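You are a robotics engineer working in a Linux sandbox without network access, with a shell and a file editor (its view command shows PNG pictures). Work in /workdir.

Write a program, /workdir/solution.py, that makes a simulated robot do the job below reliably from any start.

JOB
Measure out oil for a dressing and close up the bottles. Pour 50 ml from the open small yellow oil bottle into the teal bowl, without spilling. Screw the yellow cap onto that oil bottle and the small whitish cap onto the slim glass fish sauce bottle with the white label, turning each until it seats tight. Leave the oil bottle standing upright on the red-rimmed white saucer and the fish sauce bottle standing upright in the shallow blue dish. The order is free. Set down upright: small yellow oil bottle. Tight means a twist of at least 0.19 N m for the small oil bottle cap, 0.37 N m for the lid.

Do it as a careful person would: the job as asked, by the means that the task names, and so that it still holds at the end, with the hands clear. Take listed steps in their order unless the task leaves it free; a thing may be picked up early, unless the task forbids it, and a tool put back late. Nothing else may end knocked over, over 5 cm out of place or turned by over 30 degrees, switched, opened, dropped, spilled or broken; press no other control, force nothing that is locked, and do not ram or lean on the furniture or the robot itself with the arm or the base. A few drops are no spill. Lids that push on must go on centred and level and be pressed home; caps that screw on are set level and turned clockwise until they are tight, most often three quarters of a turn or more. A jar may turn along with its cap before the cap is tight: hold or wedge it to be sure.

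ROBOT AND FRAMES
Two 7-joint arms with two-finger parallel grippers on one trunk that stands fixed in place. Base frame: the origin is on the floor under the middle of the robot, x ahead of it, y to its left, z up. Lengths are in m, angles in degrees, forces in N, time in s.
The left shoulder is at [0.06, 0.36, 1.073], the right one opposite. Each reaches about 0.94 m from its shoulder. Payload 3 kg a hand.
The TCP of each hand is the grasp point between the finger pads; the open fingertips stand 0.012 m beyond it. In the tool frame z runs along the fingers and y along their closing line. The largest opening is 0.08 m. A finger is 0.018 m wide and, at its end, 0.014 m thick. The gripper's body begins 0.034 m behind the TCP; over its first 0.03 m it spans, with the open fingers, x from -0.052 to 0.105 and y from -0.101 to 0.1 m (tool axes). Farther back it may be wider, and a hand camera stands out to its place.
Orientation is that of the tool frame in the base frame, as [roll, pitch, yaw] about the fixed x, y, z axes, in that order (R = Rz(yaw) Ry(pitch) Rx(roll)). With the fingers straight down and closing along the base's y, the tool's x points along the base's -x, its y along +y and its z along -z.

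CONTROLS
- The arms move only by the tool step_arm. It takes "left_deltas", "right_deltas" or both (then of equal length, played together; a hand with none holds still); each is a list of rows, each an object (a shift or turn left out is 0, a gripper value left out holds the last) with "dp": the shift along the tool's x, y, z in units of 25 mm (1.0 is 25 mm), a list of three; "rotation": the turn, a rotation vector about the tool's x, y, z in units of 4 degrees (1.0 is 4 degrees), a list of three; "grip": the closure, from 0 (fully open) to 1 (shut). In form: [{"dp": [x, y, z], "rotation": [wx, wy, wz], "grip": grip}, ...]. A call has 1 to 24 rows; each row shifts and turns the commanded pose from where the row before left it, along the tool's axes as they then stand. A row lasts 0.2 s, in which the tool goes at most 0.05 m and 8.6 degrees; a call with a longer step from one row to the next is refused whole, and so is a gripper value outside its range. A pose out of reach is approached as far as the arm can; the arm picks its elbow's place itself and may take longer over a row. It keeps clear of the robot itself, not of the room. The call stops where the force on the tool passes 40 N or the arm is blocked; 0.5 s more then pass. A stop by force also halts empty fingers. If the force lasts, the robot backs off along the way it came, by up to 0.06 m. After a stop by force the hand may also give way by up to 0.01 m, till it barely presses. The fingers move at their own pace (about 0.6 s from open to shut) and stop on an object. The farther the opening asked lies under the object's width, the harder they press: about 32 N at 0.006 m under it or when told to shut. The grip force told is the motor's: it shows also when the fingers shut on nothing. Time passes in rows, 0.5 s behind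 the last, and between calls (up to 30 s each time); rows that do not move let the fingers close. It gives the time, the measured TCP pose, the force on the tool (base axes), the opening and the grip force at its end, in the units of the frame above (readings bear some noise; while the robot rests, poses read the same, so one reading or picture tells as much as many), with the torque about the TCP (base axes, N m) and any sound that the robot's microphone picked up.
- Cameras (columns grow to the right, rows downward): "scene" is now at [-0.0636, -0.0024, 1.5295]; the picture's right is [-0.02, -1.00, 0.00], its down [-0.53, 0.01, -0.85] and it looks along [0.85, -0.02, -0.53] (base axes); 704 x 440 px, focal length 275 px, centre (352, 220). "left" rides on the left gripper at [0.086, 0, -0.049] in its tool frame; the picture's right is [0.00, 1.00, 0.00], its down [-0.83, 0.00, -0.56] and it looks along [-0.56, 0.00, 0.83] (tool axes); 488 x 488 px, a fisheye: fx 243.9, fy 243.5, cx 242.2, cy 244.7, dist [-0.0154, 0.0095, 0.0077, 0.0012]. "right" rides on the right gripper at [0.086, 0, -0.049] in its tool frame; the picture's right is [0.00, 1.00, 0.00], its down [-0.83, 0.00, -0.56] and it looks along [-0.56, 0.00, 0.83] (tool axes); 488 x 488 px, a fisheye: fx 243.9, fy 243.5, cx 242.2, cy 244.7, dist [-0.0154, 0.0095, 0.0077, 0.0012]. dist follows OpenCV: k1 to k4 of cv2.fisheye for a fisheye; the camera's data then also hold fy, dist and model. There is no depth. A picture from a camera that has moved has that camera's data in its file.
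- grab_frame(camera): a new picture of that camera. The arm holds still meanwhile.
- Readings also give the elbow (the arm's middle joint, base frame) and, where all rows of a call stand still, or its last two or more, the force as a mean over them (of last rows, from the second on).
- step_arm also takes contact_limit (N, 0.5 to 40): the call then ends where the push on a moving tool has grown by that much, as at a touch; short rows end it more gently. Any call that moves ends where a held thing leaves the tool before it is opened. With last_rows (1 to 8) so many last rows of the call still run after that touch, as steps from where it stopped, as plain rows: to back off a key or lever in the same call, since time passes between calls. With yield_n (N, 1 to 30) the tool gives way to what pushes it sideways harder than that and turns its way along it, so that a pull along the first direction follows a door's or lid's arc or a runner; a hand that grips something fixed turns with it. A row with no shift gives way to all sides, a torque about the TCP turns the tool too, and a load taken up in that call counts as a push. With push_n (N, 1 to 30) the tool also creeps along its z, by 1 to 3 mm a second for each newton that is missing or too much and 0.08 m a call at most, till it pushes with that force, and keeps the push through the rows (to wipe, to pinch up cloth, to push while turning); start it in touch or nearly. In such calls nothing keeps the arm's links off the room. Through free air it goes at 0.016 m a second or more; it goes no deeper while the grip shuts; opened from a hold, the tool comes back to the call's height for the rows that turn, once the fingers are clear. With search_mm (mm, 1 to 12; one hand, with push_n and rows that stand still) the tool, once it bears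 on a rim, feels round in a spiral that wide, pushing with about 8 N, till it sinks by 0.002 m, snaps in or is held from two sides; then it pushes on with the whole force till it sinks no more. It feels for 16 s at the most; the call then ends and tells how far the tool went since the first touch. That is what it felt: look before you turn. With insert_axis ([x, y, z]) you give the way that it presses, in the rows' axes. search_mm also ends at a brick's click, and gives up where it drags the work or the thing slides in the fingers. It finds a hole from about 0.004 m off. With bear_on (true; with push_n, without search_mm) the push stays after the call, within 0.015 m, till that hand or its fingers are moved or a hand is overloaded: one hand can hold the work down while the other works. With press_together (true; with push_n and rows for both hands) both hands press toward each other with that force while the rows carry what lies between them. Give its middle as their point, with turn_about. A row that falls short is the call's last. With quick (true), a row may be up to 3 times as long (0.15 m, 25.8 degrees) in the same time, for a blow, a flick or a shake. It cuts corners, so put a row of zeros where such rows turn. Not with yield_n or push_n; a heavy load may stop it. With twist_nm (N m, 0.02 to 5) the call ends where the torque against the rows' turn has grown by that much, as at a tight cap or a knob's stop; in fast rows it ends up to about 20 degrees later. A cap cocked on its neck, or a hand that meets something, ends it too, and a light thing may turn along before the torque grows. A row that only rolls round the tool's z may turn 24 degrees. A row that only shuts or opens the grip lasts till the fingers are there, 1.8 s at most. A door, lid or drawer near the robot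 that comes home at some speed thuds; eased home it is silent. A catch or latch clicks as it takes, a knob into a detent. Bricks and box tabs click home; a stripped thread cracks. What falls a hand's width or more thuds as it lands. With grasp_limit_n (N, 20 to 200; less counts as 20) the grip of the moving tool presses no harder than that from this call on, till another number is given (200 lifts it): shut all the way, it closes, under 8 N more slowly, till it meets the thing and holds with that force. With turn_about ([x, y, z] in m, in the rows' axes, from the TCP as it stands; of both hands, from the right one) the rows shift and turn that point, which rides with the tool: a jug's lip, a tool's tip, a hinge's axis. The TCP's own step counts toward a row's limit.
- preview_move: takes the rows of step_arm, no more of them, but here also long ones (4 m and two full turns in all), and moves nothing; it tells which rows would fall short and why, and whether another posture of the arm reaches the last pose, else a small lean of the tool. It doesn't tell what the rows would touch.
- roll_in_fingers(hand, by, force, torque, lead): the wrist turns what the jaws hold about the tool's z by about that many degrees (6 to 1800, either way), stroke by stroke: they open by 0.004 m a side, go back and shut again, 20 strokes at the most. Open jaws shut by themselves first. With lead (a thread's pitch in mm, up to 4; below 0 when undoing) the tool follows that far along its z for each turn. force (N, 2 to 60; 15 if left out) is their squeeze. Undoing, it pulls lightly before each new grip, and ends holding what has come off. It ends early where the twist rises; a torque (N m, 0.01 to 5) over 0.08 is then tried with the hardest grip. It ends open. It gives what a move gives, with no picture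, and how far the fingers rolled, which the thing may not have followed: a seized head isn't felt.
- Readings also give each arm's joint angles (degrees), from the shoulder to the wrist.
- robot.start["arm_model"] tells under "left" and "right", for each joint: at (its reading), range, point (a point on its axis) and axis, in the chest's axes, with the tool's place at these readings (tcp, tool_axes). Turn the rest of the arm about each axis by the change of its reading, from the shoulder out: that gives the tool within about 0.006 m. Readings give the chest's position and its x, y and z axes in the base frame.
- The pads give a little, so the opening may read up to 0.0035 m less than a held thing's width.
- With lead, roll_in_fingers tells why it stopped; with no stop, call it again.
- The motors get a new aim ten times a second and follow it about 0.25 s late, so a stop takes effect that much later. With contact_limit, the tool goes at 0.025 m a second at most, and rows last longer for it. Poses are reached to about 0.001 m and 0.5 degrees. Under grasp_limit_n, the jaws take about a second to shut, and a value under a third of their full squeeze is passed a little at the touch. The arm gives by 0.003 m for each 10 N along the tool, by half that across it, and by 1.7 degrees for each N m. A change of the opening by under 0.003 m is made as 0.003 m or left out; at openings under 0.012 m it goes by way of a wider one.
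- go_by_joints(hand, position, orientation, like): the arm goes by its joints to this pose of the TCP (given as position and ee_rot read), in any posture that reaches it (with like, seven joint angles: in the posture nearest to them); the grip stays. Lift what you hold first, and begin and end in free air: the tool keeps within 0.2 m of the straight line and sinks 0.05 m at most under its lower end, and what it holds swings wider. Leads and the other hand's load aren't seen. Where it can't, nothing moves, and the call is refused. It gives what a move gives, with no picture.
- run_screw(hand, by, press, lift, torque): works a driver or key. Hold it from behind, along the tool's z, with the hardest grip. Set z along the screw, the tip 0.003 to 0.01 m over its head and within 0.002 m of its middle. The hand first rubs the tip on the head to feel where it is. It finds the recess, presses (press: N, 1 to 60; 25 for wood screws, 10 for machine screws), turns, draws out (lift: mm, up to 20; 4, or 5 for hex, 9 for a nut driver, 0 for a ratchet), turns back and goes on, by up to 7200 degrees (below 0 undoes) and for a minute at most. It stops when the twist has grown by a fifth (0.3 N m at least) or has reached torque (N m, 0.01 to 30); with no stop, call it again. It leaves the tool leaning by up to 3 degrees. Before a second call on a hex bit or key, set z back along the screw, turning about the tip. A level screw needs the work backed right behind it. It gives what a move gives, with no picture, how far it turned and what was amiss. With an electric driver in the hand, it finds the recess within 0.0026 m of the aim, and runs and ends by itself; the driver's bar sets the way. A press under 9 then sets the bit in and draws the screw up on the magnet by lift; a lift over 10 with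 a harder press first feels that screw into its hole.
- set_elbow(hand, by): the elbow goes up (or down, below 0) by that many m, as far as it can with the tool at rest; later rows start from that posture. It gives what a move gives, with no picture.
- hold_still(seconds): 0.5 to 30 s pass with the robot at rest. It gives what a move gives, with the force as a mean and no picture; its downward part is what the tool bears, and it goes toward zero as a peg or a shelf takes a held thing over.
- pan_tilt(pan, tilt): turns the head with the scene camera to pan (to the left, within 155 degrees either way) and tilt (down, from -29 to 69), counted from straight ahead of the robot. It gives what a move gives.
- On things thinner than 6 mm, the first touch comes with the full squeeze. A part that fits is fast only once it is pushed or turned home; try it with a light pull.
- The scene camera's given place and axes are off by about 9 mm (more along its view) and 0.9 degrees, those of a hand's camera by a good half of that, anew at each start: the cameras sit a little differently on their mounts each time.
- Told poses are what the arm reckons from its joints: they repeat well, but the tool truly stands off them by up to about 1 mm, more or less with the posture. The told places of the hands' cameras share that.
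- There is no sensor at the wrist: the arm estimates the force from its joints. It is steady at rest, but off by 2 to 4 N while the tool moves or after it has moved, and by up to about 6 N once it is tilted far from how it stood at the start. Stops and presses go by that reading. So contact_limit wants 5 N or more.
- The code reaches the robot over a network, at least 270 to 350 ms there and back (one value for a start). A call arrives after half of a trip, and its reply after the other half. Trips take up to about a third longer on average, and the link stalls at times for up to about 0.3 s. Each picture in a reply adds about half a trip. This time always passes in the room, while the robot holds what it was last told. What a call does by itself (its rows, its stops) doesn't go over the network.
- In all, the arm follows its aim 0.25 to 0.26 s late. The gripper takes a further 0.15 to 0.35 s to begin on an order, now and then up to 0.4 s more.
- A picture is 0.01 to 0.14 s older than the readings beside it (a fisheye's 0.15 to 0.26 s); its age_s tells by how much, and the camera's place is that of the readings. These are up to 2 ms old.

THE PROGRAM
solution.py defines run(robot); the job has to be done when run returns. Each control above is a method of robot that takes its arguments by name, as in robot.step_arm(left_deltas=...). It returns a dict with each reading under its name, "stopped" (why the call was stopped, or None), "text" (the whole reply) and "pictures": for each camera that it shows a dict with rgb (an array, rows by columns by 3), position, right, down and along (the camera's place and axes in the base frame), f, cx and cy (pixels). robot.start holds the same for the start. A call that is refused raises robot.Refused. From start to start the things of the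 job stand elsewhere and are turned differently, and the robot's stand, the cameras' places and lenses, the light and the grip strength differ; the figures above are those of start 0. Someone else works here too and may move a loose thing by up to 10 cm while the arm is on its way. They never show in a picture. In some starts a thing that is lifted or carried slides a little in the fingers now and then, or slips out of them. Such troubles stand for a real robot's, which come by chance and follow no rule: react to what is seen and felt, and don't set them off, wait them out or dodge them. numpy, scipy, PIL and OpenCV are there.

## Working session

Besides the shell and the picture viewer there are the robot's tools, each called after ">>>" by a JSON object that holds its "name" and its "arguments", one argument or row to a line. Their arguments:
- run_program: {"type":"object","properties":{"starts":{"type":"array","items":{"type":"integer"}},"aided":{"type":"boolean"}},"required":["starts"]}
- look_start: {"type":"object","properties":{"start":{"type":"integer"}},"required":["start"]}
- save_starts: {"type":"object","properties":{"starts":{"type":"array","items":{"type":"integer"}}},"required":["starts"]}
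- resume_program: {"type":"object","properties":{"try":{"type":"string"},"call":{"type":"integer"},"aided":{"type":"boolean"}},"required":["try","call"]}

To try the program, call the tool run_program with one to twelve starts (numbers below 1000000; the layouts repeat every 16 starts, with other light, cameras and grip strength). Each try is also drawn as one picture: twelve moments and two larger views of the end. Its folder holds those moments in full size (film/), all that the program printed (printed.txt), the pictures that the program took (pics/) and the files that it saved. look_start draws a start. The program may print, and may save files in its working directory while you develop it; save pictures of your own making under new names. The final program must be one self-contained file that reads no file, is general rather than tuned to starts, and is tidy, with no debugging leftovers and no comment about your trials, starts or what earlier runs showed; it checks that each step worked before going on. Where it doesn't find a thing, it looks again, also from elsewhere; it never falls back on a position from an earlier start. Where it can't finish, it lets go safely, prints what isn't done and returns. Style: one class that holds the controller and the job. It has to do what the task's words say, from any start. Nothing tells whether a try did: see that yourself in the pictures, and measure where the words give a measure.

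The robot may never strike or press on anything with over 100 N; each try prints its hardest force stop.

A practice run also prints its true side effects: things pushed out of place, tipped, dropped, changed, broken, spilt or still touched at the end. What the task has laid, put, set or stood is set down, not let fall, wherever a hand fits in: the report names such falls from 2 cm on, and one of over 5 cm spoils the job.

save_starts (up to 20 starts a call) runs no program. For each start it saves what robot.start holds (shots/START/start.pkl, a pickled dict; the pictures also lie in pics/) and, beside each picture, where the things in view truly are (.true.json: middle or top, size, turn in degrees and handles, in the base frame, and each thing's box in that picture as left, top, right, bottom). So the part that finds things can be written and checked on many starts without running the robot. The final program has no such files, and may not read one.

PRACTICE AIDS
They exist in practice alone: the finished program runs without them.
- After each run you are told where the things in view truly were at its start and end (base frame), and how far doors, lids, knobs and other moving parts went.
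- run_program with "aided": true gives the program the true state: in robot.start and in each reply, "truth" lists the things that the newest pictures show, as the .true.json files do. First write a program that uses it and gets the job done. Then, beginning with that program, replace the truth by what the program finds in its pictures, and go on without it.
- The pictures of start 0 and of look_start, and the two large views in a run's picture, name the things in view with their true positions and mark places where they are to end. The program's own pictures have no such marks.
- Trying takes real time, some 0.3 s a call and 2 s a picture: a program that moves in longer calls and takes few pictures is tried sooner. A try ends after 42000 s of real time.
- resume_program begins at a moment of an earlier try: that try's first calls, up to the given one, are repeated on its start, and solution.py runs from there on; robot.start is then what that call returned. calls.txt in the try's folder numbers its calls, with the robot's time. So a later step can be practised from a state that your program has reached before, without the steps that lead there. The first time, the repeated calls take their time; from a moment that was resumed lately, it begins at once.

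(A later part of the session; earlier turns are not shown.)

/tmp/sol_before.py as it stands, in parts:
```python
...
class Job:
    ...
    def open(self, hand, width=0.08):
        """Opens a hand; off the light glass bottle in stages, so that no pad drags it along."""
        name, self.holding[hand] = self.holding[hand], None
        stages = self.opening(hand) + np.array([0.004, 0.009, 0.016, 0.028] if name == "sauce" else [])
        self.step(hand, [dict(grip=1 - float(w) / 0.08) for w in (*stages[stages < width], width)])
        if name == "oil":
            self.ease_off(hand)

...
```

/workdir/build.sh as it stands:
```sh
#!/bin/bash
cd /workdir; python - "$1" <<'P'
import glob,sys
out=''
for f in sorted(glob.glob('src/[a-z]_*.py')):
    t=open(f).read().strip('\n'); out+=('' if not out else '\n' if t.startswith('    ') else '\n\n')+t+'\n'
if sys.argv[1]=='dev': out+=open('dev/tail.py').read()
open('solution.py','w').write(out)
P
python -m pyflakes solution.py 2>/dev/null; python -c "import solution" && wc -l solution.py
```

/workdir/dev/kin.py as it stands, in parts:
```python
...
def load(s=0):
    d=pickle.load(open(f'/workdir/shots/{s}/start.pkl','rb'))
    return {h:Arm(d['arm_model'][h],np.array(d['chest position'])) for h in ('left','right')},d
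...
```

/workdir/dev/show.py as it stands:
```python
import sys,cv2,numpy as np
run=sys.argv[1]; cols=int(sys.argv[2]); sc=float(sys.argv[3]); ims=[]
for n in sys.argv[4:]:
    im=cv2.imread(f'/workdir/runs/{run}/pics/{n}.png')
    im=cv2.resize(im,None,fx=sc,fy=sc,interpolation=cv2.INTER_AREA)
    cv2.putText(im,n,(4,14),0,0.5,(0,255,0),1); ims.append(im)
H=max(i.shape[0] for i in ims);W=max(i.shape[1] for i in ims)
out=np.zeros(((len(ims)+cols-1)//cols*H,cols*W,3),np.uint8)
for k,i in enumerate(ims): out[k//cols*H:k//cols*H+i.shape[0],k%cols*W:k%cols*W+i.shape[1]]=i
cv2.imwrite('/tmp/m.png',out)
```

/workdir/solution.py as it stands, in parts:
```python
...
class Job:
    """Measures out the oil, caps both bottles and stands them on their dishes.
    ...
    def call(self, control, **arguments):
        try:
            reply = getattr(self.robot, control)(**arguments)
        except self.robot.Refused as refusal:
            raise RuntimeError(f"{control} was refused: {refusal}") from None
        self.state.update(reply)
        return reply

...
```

View /tmp/m.png

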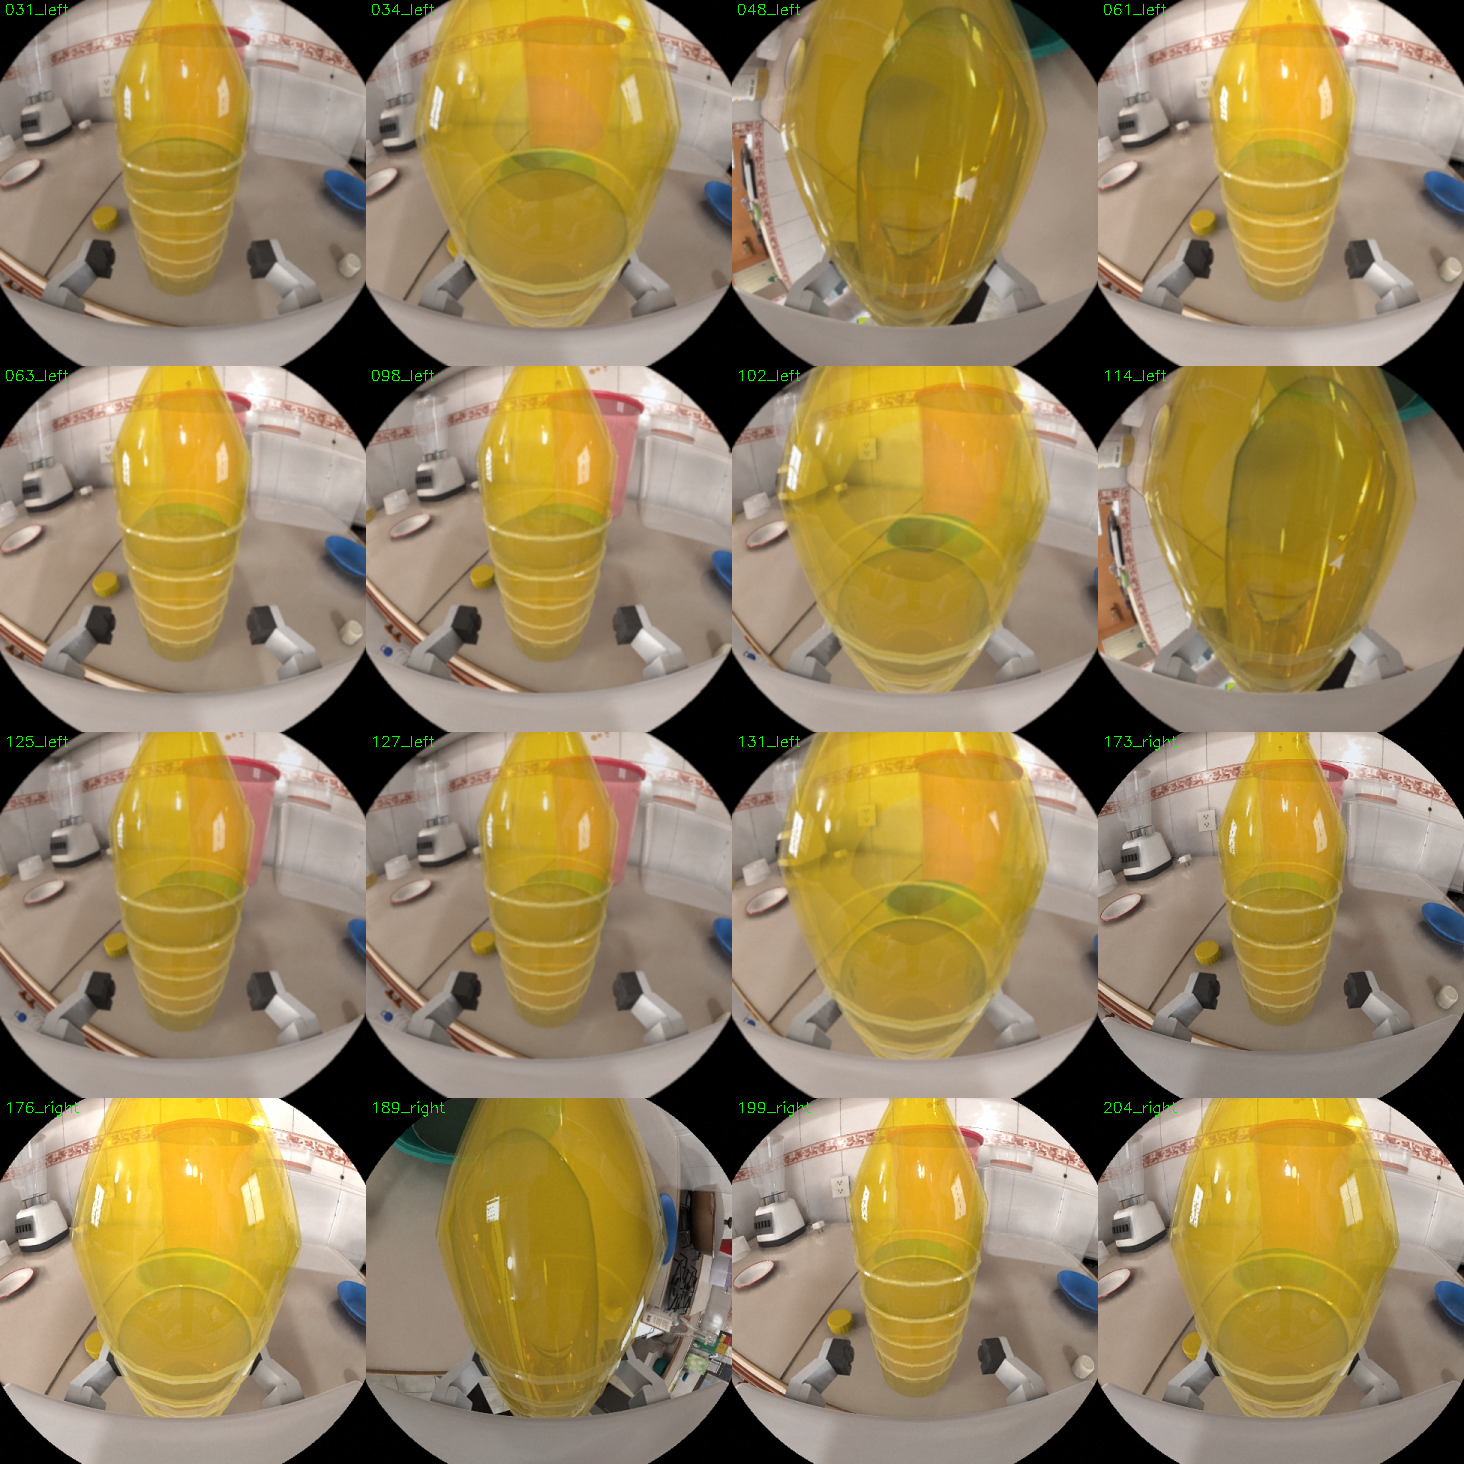

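```bash
cd /workdir/dev; python show.py 043_start501 4 0.75 209_right 241_left 243_left 246_left 250_left 254_left 258_left 272_left 278_left 281_left 283_left 292_left; cat ../src/d_oil.py; for n in 241_left 243_left 246_left 250_left 254_left 258_left 272_left; do python - <<P
import json,numpy as np
d=json.load(open('/workdir/runs/043_start501/pics/$n.json')); print('$n',np.round(d['position'],4),np.round(d['along'],3),np.round(d['right'],3))
P
done
```

```text
def bore(height):
    """Inner radius of the oil bottle at a height."""
    return np.interp(height, *SHAPES["oil"]) - 0.0018


def oil_volume(level):
    """Millilitres in the upright oil bottle that is filled to a level."""
    return float(np.pi * np.mean(bore(np.linspace(0.002, level, 200)) ** 2) * (level - 0.002) * 1e6)


def kept_volume(tilt, head):
    """Millilitres in the tilted oil bottle when the oil stands so high over its lip."""
    heights = np.linspace(0.002, HEIGHT["oil"], 300)
    radius, tilt = bore(heights), np.radians(np.atleast_1d(tilt))[:, None]
    surface = radius[-1] - (HEIGHT["oil"] - heights) / np.tan(tilt) - np.atleast_1d(head)[:, None] / np.sin(tilt)
    x = np.clip(surface / radius, -1, 1)
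    return np.mean(radius ** 2 * (np.arccos(x) - x * np.sqrt(1 - x * x)), 1) * np.ptp(heights) * 1e6


def brim_tilt(volume, head=0.0):
    """Tilt in degrees at which so much oil stands that high over the bottle's lip."""
    tilts = np.arange(105.0, 40.0, -0.5)
    return float(np.interp(volume, kept_volume(tilts, head), tilts))


def outflow(volume, tilts):
    """Millilitres that run over the lip, as over a weir, while the bottle takes these tilts, one to a row."""
    heads, left = np.linspace(0, 0.03, 16), volume
    for tilt in np.interp(np.arange(0, len(tilts) - 1, 0.5), np.arange(len(tilts)), tilts):
        head = np.interp(left, kept_volume(tilt, heads), heads)
        left -= 0.69 * (max(head - 0.0025, 0) / 0.005) ** 2.18
    return volume - left


def dip_tilts(volume, amount):
    """Tilts, one to a row, that let an amount out of a bottle with this volume; no oil runs at the first and last."""
    brim, steep = brim_tilt(volume), brim_tilt(volume, 0.012)

    def tilts(top, rows):
        return np.r_[np.linspace(brim - 8, top, 6), [top] * rows, top - np.array([3, 7, 11, 14])]

    rows = next((rows for rows in range(2, 15) if outflow(volume, tilts(steep, rows)) >= amount), 15)
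    tops = np.linspace(brim, steep + 2, 24)
    return tilts(np.interp(amount, [outflow(volume, tilts(top, rows)) for top in tops], tops), rows)


def oil_level(pic, foot):
    """Height of the oil in the standing bottle, from the dark far rim of its surface, and that rim's contrast."""
    levels = np.arange(0.05, min(0.21, pic["position"][2] - foot[2]), 0.0001)
    radial = ring(np.zeros(3), 1.0, heading_of(foot - pic["position"]) + np.linspace(-70, 70, 61))[0]
    wall = foot + levels[:, None, None] * UP + bore(levels)[:, None, None] * radial
    dark = cv2.blur(sample(pic["dark"], project(pic, wall)), (5, 1))
    over_above = dark - np.max([np.roll(dark, -k, 0) for k in range(20, 60, 5)], 0)
    over_below = dark - np.roll(dark, 25, 0)
    contrast = np.quantile(over_above + np.minimum(over_above, over_below), 0.33, axis=1)
    rim = 25 + contrast[25:-60].argmax()
    near = np.arange(rim - 5, rim + 25)
    fall = np.median(dark[near - 4] - dark[near + 4], 1)
    weight = np.clip(fall - 0.6 * fall.max(), 1e-9, None)
    return float(weight @ levels[near] / weight.sum()), float(contrast[rim])


def oil_bottle_in_hand(pic, height):
    """Foot and axis, in the tool frame, of the oil bottle that was gripped at a height, and the share of its outline found."""
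    heights = np.r_[np.arange(0.135, 0.167, 0.002), np.arange(0.174, 0.206, 0.002)]

    def lie(x):
        axis = unit(np.array([0.1, x[0], x[1]]))
        return np.array([0.0, x[2], x[3]]) - (height + x[4]) * axis, axis

    def outline(x):
        return flanks(SHAPES["oil"], *lie(x), pic["position"], heights)

    x, share = fit_outline(pic, pic["yellow"], outline, [0, 0, 0, 0.003, 0], (24, 12, 6, 3), 0.1)
    return *lie(x), share


def pouring_pose(bowl, heading, direction, tilt):
    """Pose of a hand with this heading that tilts the oil bottle along a direction, to over the bowl."""
    lean = turn(tilt * towards(direction + 90))
    cos, sin = np.cos(np.radians(tilt)), np.sin(np.radians(tilt))
    reach = HEIGHT["oil"] - CARRY_AT["oil"]
    mouth = bowl - (0.018 + reach * (1 - sin)) * towards(direction)
    mouth += max(0.028 + HEIGHT["oil"] * cos + RADIUS["oil"] * sin, HEIGHT["bowl"] + 0.039) * UP
    position, axes = side_pose(np.zeros(3), heading, -reach)
    return mouth + lean @ position, lean @ axes
241_left [0.6149 0.1341 1.0953] [ 0.461 -0.686 -0.564] [-0.83  -0.557 -0.002]
243_left [0.611  0.1378 1.095 ] [ 0.467 -0.681 -0.564] [-0.826 -0.564 -0.001]
246_left [0.6377 0.1003 1.0962] [ 0.468 -0.683 -0.561] [-0.826 -0.564 -0.003]
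250_left [0.6381 0.0998 1.1895] [ 0.468 -0.682 -0.563] [-0.826 -0.564 -0.003]
254_left [0.8041 0.2894 1.1232] [ 0.471 -0.678 -0.564] [-0.822 -0.569 -0.002]
258_left [0.8031 0.1741 1.068 ] [ 0.481  0.365 -0.797] [-0.822 -0.13  -0.555]
272_left [0.6149 0.1362 1.0972] [ 0.468 -0.683 -0.562] [-0.824 -0.566  0.002]
```

View /tmp/m.png

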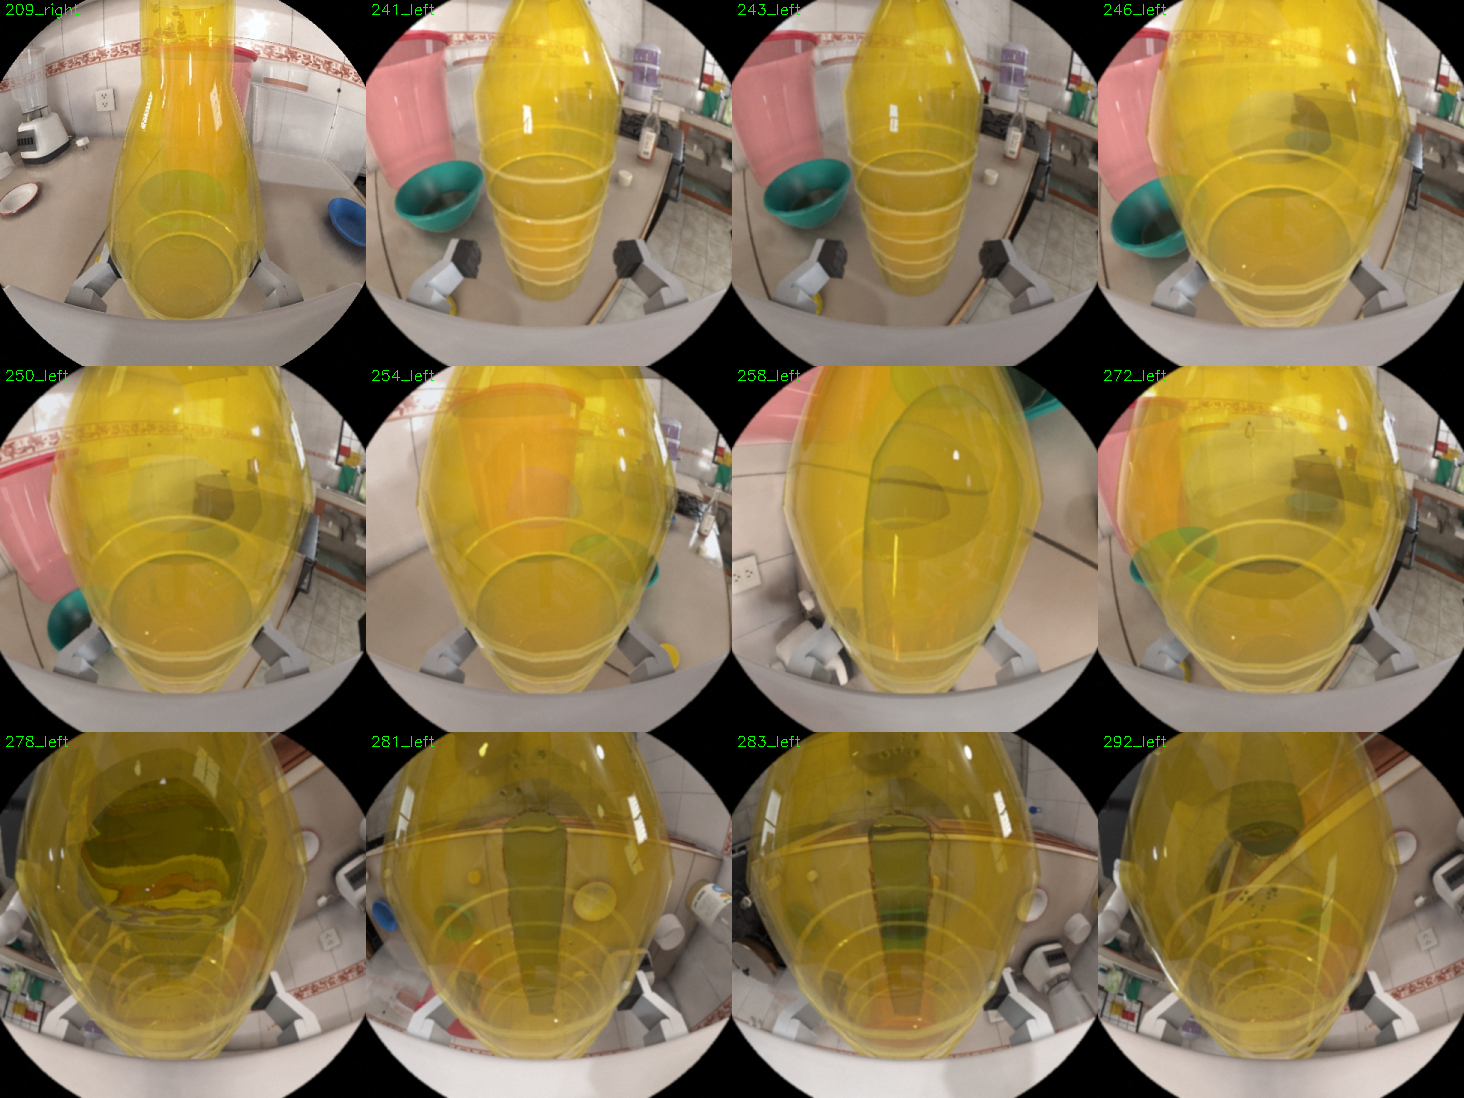

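```bash
cd /workdir; grep -v "grab_frame$\|step_arm$\|go_by_joints$" runs/043_start*/calls.txt | head; ls runs | tail -30; ls dev; cat dev/tail.py; ls runs/039*; tail -n 60 runs/039*/solution.py; cat runs/039*/printed.txt | head -60
```

```text
runs/043_start501/calls.txt:57 85.1 s hold_still
040_start317
040_start318
040_start319
040_start320
040_start321
041_start400
041_start402
041_start403
041_start404
041_start405
041_start406
041_start409
041_start410
041_start411
041_start413
041_start414
041_start415
042_start411
043_start500
043_start501
043_start502
043_start503
043_start504
043_start505
043_start506
043_start507
043_start508
043_start509
043_start510
043_start511
__pycache__
cam.py
common.py
ctx.sh
cyc.txt
devjob.py
exp1.py
g1.py
g2.py
g3.py
g4.py
g5.py
g6.py
g7.py
kin.py
layouts.pkl
lg.sh
lib.py
mkexp.sh
mont.py
padfit.py
par.sh
replay.py
show.py
sub.py
sum.sh
t1.py
t10.py
t11.py
t12.py
t13.py
t14.py
t15.py
t16.py
t17.py
t18.py
t19.py
t2.py
t20.py
t21.py
t22.py
t23.py
t24.py
t25.py
t26.py
t27.py
t28.py
t29.py
t3.py
t30.py
t31.py
t32.py
t33.py
t34.py
t35.py
t36.py
t37.py
t38.py
t39.py
t4.py
t40.py
t41.py
t42.py
t43.py
t5.py
t6.py
t7.py
t8.py
t9.py
tail.py
tz.py
vol.py
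x.py


import time,os,sys,traceback,pickle
np.set_printoptions(precision=4,suppress=True,linewidth=200,legacy='1.25')
NT={'small oil bottle':'oil','small oil bottle cap':'oil cap','cheese bowl':'bowl','saucer':'saucer','fish sauce bottle':'sauce','lid':'sauce cap','shallow dish':'dish'}
_fit_place,_neck_shift,_oil_level,_in_hand=fit_place,neck_shift,oil_level,oil_bottle_in_hand
SURVEY_ONLY=False
class Dev(Job):
    def __init__(s,robot):
        s.n=0; s.T={}; s.last={}; s.t0=time.time(); super().__init__(robot); s.note_truth(robot.start)
    def note_truth(s,r):
        for t in r.get('truth') or []:
            if t['name'] in NT:
                k=NT[t['name']]; old=s.T.get(k); s.T[k]=t; h=[h for h in HANDS if s.holding[h]==k]
                if h:
                    p,R=s.pose(h[0]); print('    INHAND',k,(R.T@(t['centre']-p)*1000).round(),t.get('tilt'),'%.1f'%np.degrees(np.arccos(np.clip(abs(R[2,0 if k in CAP else 2]),0,1))))
                elif old and (np.linalg.norm(np.subtract(old['centre'],t['centre']))>0.004 or abs((old.get('tilt') or 0)-(t.get('tilt') or 0))>3): print('    TRUTH MOVED',k,old['centre'],t['centre'],t.get('tilt'))
    def err(s,k,p=None):
        p=s.places[k] if p is None else p
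        return ((p-s.T[k]['centre'])[:2]*1000).round(1) if k in s.T else p[:2]
    def call(s,control,**k):
        t0=time.time()
        try: r=super().call(control,**k)
        except RuntimeError as e: print('REFUSED',e); raise
        s.n+=1
        if control=='grab_frame':
            print(s.n,'pic',k['camera']); s.note_truth(r)
            with open('views.pkl','ab') as f: pickle.dump(dict({a:b for a,b in vars(s).items() if a not in ('robot','state')},camera=k['camera'],stack=[x.name for x in traceback.extract_stack()[-8:]],state={a:b for a,b in s.state.items() if a.startswith(('left_','right_'))}),f)
            return r
        if s.state['t']>2000 or time.time()-s.t0>14000: raise KeyboardInterrupt
        h=k.get('hand') or ('left' if 'left_deltas' in k else 'right' if 'right_deltas' in k else None)
        extra=[l for l in r['text'].split('\n') if not l.startswith(('left_','right_','chest','head','t:','stops so far')) and 'joints allow' not in l]
        o={a:b for a,b in k.items() if a not in ('left_deltas','right_deltas','hand','position','orientation','like')}
        for hh in ([h] if h else HANDS):
            g=lambda x:s.state[hh+'_'+x]
            print(s.n,control[:5],hh[0],'t%.1f w%.0f'%(s.state['t'],time.time()-t0),g('position'),'F',g('force'),'Tz',g('torque')[2],s.state[OTHER[hh]+'_torque'][2],'g',g('gripper_width'),g('finger_force'),'q',[round(x) for x in g('joint angles')],o or '','STOP '+r['stopped'][:150] if r['stopped'] else '','EXTRA %s'%extra if extra else '')
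        return r
    def match(s,name,pics,feet):
        res=super().match(name,pics,feet); sc=(res[0]*res[1]).sum(0); iv=res[2]; i=sc.argmax(); far=np.linalg.norm(feet-feet[i],axis=1)>0.04
        near=np.linalg.norm(feet-s.places.get(name,feet[i]),axis=1)<0.013
        s.last[name]='%s %.2f%s'%(name,sc[near].max(initial=0),'' if iv[near].all() else '?')+('' if near[i] else '<%.2f@%.0f'%(sc[i],1000*gap(feet[i],s.places[name])))+('/%.2f'%sc[far].max() if len(feet)>5000 else '')
        return res
    def track(s,pics):
        s.last={}; r=super().track(pics); print('  TRACK',*s.last.values(),r if any(r) else '',sep=' | '); return r
    def search(s,pics):
        s.last={}; super().search(pics); print('  SEARCH',*[v+' '+str(s.err(k) if k in s.places else None) for k,v in s.last.items()],sep=' | ')
    def next_step(s):
        pickle.dump({k:v for k,v in vars(s).items() if k not in ('robot','state')},open('plan%d.pkl'%s.n,'wb'))
        t0=time.process_time(); st=p=super().next_step()
        print('STEP',p['step'].__name__,p['name'],p.get('onto') or '',p['hand'][0],'t%.0f w%.0f plan %.0fs'%(s.state['t'],time.time()-s.t0,time.process_time()-t0),{k:(round(float(v),2) if not isinstance(v,str) else v) for k,v in {**p.get('grip',{}),**p}.items() if np.isscalar(v)},*[f'{k}{s.err(k)}' for k in s.places if s.T])
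        return st
    def survey(s):
        s.rounds=getattr(s,'rounds',[])+[len(s.to_do)]
        if s.rounds.count(len(s.to_do))>13: raise KeyboardInterrupt
        super().survey()
        if SURVEY_ONLY: s.peek(); raise KeyboardInterrupt
    def gauge(s,*a):
        v=super().gauge(*a); print('GAUGE %.1f poured %.1f'%(v,s.poured),getattr(s,'meant',0)); return v
    def dip(s,plan,volume,amount):
        s.meant=amount; super().dip(plan,volume,amount)
    def roll(s,hand,angle,step,**k):
        r=super().roll(hand,angle,step,**k)
        if k: print('  ROLL %.0f z %.4f'%(r[0],s.pose(hand)[0][2]),(r[1] or '')[-60:])
        return r
def fit_place(pic,name,foot):
    f,sh=_fit_place(pic,name,foot)
    if sys._getframe(1).f_code.co_name!='note' and sys._getframe(2).f_code.co_name!='note': print('  FIT',name,J.err(name,f),'%.2f'%sh)
    return f,sh
def neck_shift(pic,name,foot):
    d=_neck_shift(pic,name,foot); print('  NECK',name,(d[:2]*1000).round(1),J.err(name,foot+d)); return d
_slide=cap_slide
def cap_slide(pic,cap):
    r=_slide(pic,cap); print('  SLIDE %.1f'%(1000*r)); return r
def oil_level(pic,foot):
    r=_oil_level(pic,foot); print('  LEVEL %.4f %.2f'%r); return r
def oil_bottle_in_hand(pic,height):
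    r=_in_hand(pic,height); print('  LIE',((r[0]+0.17*r[1])*1000).round(1),r[1].round(3),'%.2f'%r[2]); return r
def run(robot):
    global J
    so=sys.stdout; sys.stdout=open('log.txt','w',buffering=1)
    try:
        J=Dev(robot); J.run()
    except KeyboardInterrupt: print('ABORT')
    except Exception: traceback.print_exc(file=sys.stdout); print('CRASH',file=so)
    print('END t%.0f w%.0f'%(J.state['t'],time.time()-J.t0)); sys.stdout=so; print('%.0f'%J.poured,*[a+b for a,b in J.to_do if not SURVEY_ONLY])
calls.txt
film
film.png
printed.txt
solution.py
                needed, planner = {
                    "pour": ("bowl", partial(self.plan_pour)),
                    "cap": (CAP[name], partial(self.plan_capping, name)),
                    "stand": (STAND[name], partial(self.plan_carry, name, self.places.get(STAND[name]), STAND[name]))}[part[0]]
                if not {*CAP, needed, "saucer"} & self.missing:
                    planners[part] = planner
        return planners

    def next_step(self):
        """The plan for a step that is due and has room, or for one that makes room."""
        planners = sorted(self.due().items(), key=lambda item: item[0] != self.at_hand)
        best = dict(rating=0.0)
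        for part, planner in planners:
            best = max(best, dict(planner(), part=part), key=lambda plan: plan["rating"])
            if best["rating"] > (0.35 if part == self.at_hand else 0.7):
                break
        floor = 1.7 * best["rating"]
        for part, planner in planners:
            plan = floor < 0.6 and self.tries[part] < 5 and self.plan_clearing(planner, part[1], floor)
            if plan:
                best, floor = dict(plan, part=part), plan["rating"]
        if "step" not in best:
            raise RuntimeError(f"not found: {', '.join(sorted(self.missing))}" if self.missing else "no way to go on")
        self.at_hand = best["part"]
        self.tries[self.at_hand] += 1
        return best

    def run(self):
        idle = 0
        while idle < 3:
            idle, self.entry = idle + 1, None
            try:
                self.withdraw()
                if not self.to_do or self.bumps > 2:
                    break
                self.survey()
                plan = self.next_step()
                idle = 0
                plan["step"](plan["name"], plan)
            except RuntimeError as trouble:
                print(f"Trouble: {trouble}.")
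                self.failed_entries += [self.entry] if self.entry else []
        print(f"About {self.poured:.0f} ml of oil are in the bowl.")
        for job, name in self.to_do:
            print("Not done:", {"pour": "pouring the oil", "cap": f"screwing the cap tight on the {TITLE[name]}",
                                "stand": f"standing the {TITLE[name]} on the {STAND[name]}"}[job])


def run(robot):
    Job(robot).run()

def run(robot):
    j=Job.__new__(Job); j.robot=robot; j.state=dict(robot.start); j.holding={'left':None,'right':'oil'}
    log=[]; st=j.step
    def step(h,rows,**k):
        r=st(h,rows,**k); log.append('%d:%.0f'%(len(rows),j.state['right_force'][2])); return r
    j.step=step
    p0=j.pose('right')[0]
    j.ease_off('right'); print(*log); print(j.state['t'],j.state['right_force'],j.opening('right'),j.pose('right')[0]-p0)
    j.step('right',[dict(dp=[0,0,-.6])]*3)
4:13 21:12 21:12 21:12 21:11 21:11 21:11 2:16 21:16 21:18 21:17 21:16 21:17 21:17 21:0 2:2
620.6 [2.0, -5.3, 1.5] 0.0799 [ 0.0004 -0.019  -0.0158]
```

```bash
cd /workdir; cp -r src /tmp/src_v6; ./build.sh; cat >> solution.py <<'P'

def run(robot):
    np.set_printoptions(precision=4,suppress=True,linewidth=200)
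    j=Job.__new__(Job); j.robot=robot; j.state=dict(robot.start); j.holding={'left':'oil','right':None}
    h='left'; st=j.step
    def show(tag):
        s=j.state; print(tag,s['t'],s[h+'_position'],s[h+'_force'],s[h+'_torque'],s[h+'_gripper_width'],s[h+'_finger_force'],(s.get('stopped') or '')[:80])
    def step(h,rows,**k):
        r=st(h,rows,**k); show(len(rows)); return r
    def truth():
        r=j.call('grab_frame',camera='scene'); r=j.call('grab_frame',camera='right');r=j.call('grab_frame',camera=h)
        print([(t['centre'],t.get('tilt')) for t in r['truth'] if t['name']=='small oil bottle'])
    j.step=step
    show('start'); truth()
    j.open(h); truth()
    j.step(h,[dict(dp=[0,0,-.6])]*3); truth()
P
```

```text
1646 solution.py
```

>>> {"name": "resume_program", "arguments": {
  "try": "043_start501",
  "call": 241,
  "aided": true
}}

```text
start 501: the program ran to its end; ended at 356 s after 12 calls; force stops 0; side effects: none; picture: runs/044_start501/film.png
truly, at the start (base frame, m): fish sauce bottle middle [0.621, -0.296, 1.004], turned 97.0 degrees; shallow dish middle [0.797, -0.278, 0.935], turned -83.0 degrees; small oil bottle middle [0.666, 0.057, 1.043], turned -161.0 degrees; cheese bowl middle [0.836, 0.071, 0.948], turned 0.0 degrees; saucer middle [0.832, 0.481, 0.927], turned -64.0 degrees
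truly, at the end (base frame, m): fish sauce bottle middle [0.621, -0.296, 1.004], turned 97.0 degrees; shallow dish middle [0.797, -0.278, 0.935], turned -83.0 degrees; small oil bottle middle [0.667, 0.056, 1.043], turned -168.0 degrees; cheese bowl middle [0.836, 0.071, 0.948], turned 0.0 degrees; saucer middle [0.832, 0.481, 0.927], turned -64.0 degrees; small oil bottle cap middle [0.723, 0.163, 0.927], turned -97.0 degrees; lid middle [0.646, -0.16, 0.929], turned -97.0 degrees; tall plastic tub middle [1.041, 0.036, 1.056], turned -97.0 degrees; tall tub lid middle [1.041, 0.036, 1.196], turned -97.0 degrees
truly, parts that move: blender pulse button slides from 0 (shut) to 4 (open) mm: -0 at the start, -0 to -0 on the way, -0 at the end; blender high button slides from 0 (shut) to 4 (open) mm: -0 at the start, -0 to -0 on the way, -0 at the end; blender medium button slides from 0 (shut) to 4 (open) mm: -0 at the start, -0 to -0 on the way, -0 at the end; blender low button slides from 0 (shut) to 4 (open) mm: -0 at the start, -0 to -0 on the way, -0 at the end; blender off button slides from 0 (shut) to 4 (open) mm: -0 at the start, -0 to -0 on the way, -0 at the end
start 347.3 [0.6644, 0.06, 1.013] [0.6, -0.7, -0.5] [-0.77, 0.02, -0.59] 0.0801 0.1 
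[([0.667, 0.056, 1.043], 0)]
1 349.8 [0.6643, 0.06, 1.0129] [0.6, -0.6, -0.5] [-0.76, 0.02, -0.58] 0.0801 0.1 
4 351.4 [0.6645, 0.0597, 1.005] [-0.2, -1.8, 0.3] [-0.63, -0.1, -0.31] 0.0801 0.0 
[([0.667, 0.056, 1.043], 0)]
3 354.2 [0.6387, 0.0967, 1.0053] [0.2, -2.9, -3.2] [-0.73, -0.14, -0.49] 0.0801 0.1 
[([0.667, 0.056, 1.043], 0)]
```

View /workdir/runs/043_start506/film.png

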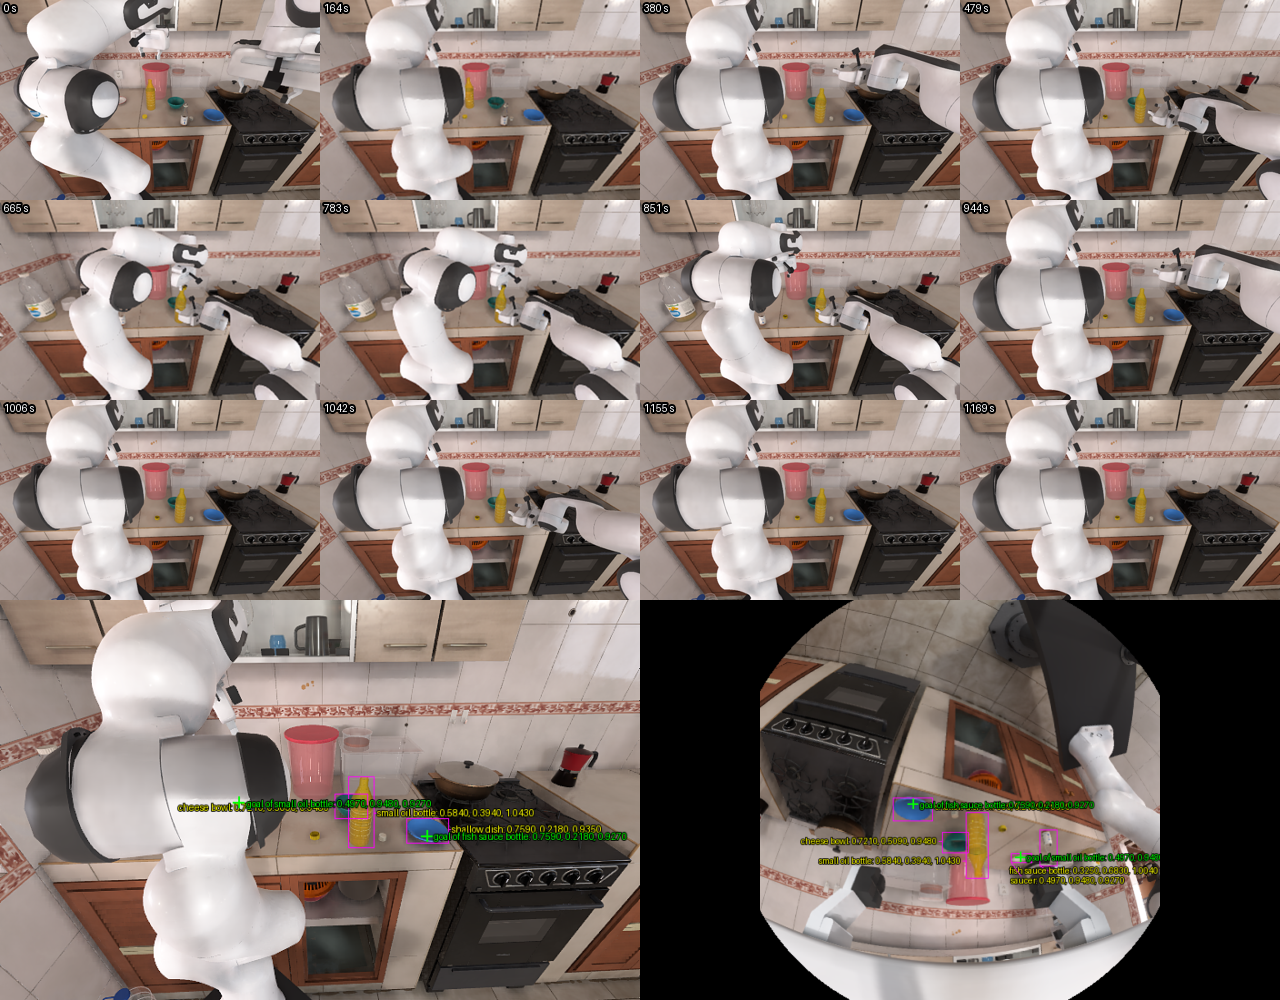

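```bash
cd /workdir/runs; sed -n 50,56p 041_start400/calls.txt; grep -E "^5[0-6] " 041_start400/log.txt | cut -c1-100; cat 044*/calls.txt | tail -n 22; ls -d 03[5-9]*; head -3 039*/calls.txt; tail -n 22 039*/calls.txt
```

```text
50 66.1 s step_arm
51 67.1 s step_arm
52 67.4 s grab_frame
53 68.7 s step_arm
54 69.0 s grab_frame
55 70.8 s step_arm
56 72.6 s step_arm
50 step_ l t66.1 w5 [0.7552, 0.1806, 1.0102] F [-0.3, 2.5, 0.1] Tz 0.07 0.22 g 0.0799 0.1 q [3, 27, 
51 step_ l t67.1 w3 [0.7578, 0.1765, 1.0174] F [-1.6, 2.9, -0.6] Tz 0.09 0.21 g 0.0799 0.0 q [4, 27,
52 pic left
53 step_ l t68.7 w4 [0.7554, 0.1807, 1.0101] F [-0.8, 1.5, 0.5] Tz -0.08 0.24 g 0.0799 0.1 q [3, 28,
54 pic left
55 step_ l t70.8 w5 [0.7841, 0.1431, 1.0097] F [-2.3, 3.3, -0.8] Tz 0.16 0.27 g 0.0799 0.1 q [6, 32,
56 step_ l t72.6 w8 [0.784, 0.1429, 1.0101] F [-2.1, 1.8, -0.4] Tz 0.05 0.27 g 0.0619 17.8 q [6, 32,
232 320.9 s grab_frame
233 321.4 s grab_frame
234 322.1 s grab_frame
235 325.4 s step_arm
236 331.1 s step_arm
237 333.9 s step_arm
238 334.9 s step_arm
239 340.5 s step_arm
240 345.9 s step_arm
241 347.3 s step_arm
242 347.6 s grab_frame
243 348.1 s grab_frame
244 348.6 s grab_frame
245 349.8 s step_arm
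246 351.4 s step_arm
247 351.7 s grab_frame
248 352.2 s grab_frame
249 352.7 s grab_frame
250 354.2 s step_arm
251 354.6 s grab_frame
252 355.0 s grab_frame
253 355.5 s grab_frame
035_start10
036_start10
037_start10
038_start203
039_start203
1 0.9 s grab_frame
2 1.4 s grab_frame
3 5.0 s go_by_joints
340 532.4 s step_arm
341 533.8 s step_arm
342 538.7 s go_by_joints
343 540.1 s step_arm
344 551.2 s step_arm
345 552.8 s step_arm
346 557.8 s step_arm
347 562.9 s step_arm
348 567.9 s step_arm
349 572.9 s step_arm
350 577.9 s step_arm
351 582.9 s step_arm
352 584.1 s step_arm
353 589.1 s step_arm
354 594.1 s step_arm
355 599.2 s step_arm
356 604.2 s step_arm
357 609.3 s step_arm
358 614.3 s step_arm
359 619.4 s step_arm
360 620.6 s step_arm
361 622.1 s step_arm
```

```bash
cd /workdir/runs/043_start506; python - <<'P'
import glob,json,numpy as np,os
for f in sorted(glob.glob('pics/*_left.json'),key=lambda f:int(os.path.basename(f).split('_')[0])):
    d=json.load(open(f))
    if d['along'][2]<-0.8 and d['position'][2]<1.26: print(os.path.basename(f)[:-5],np.round(d['position'],3),end=' | ')
P
```

```text
288_left [0.49  0.531 1.098] | 289_left [0.49  0.531 1.098] | 291_left [0.492 0.533 1.012] | 347_left [0.509 0.535 1.098] | 348_left [0.509 0.535 1.098] | 350_left [0.511 0.536 1.012] | 359_left [0.499 0.402 1.25 ] | 362_left [0.573 0.31  1.25 ] | 367_left [0.582 0.311 1.227] | 411_left [0.467 0.524 1.099] | 412_left [0.467 0.524 1.099] | 414_left [0.469 0.525 1.012] | 423_left [0.498 0.402 1.25 ] | 425_left [0.574 0.308 1.25 ] | 431_left [0.577 0.302 1.228] | 474_left [0.42  0.682 1.098] | 475_left [0.42  0.682 1.098] | 477_left [0.42  0.682 1.013] | 487_left [0.498 0.402 1.25 ] | 489_left [0.575 0.308 1.25 ] | 495_left [0.582 0.31  1.228] | 539_left [0.448 0.526 1.099] |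 540_left [0.448 0.526 1.099] | 542_left [0.448 0.526 1.012] | 551_left [0.499 0.4   1.251] | 553_left [0.575 0.309 1.25 ] | 559_left [0.581 0.311 1.227] | 602_left [0.411 0.548 1.098] | 603_left [0.411 0.548 1.098] | 605_left [0.41  0.547 1.011] | 659_left [0.424 0.566 1.098] | 660_left [0.424 0.566 1.098] | 662_left [0.429 0.565 1.012] | 672_left [0.5   0.402 1.251] | 674_left [0.575 0.308 1.25 ] | 679_left [0.582 0.311 1.228] | 
```

```bash
cd /workdir/dev; python show.py 043_start506 4 0.8 291_left 350_left 362_left 367_left 414_left 477_left 542_left 662_left
```

```text
(no output)
```

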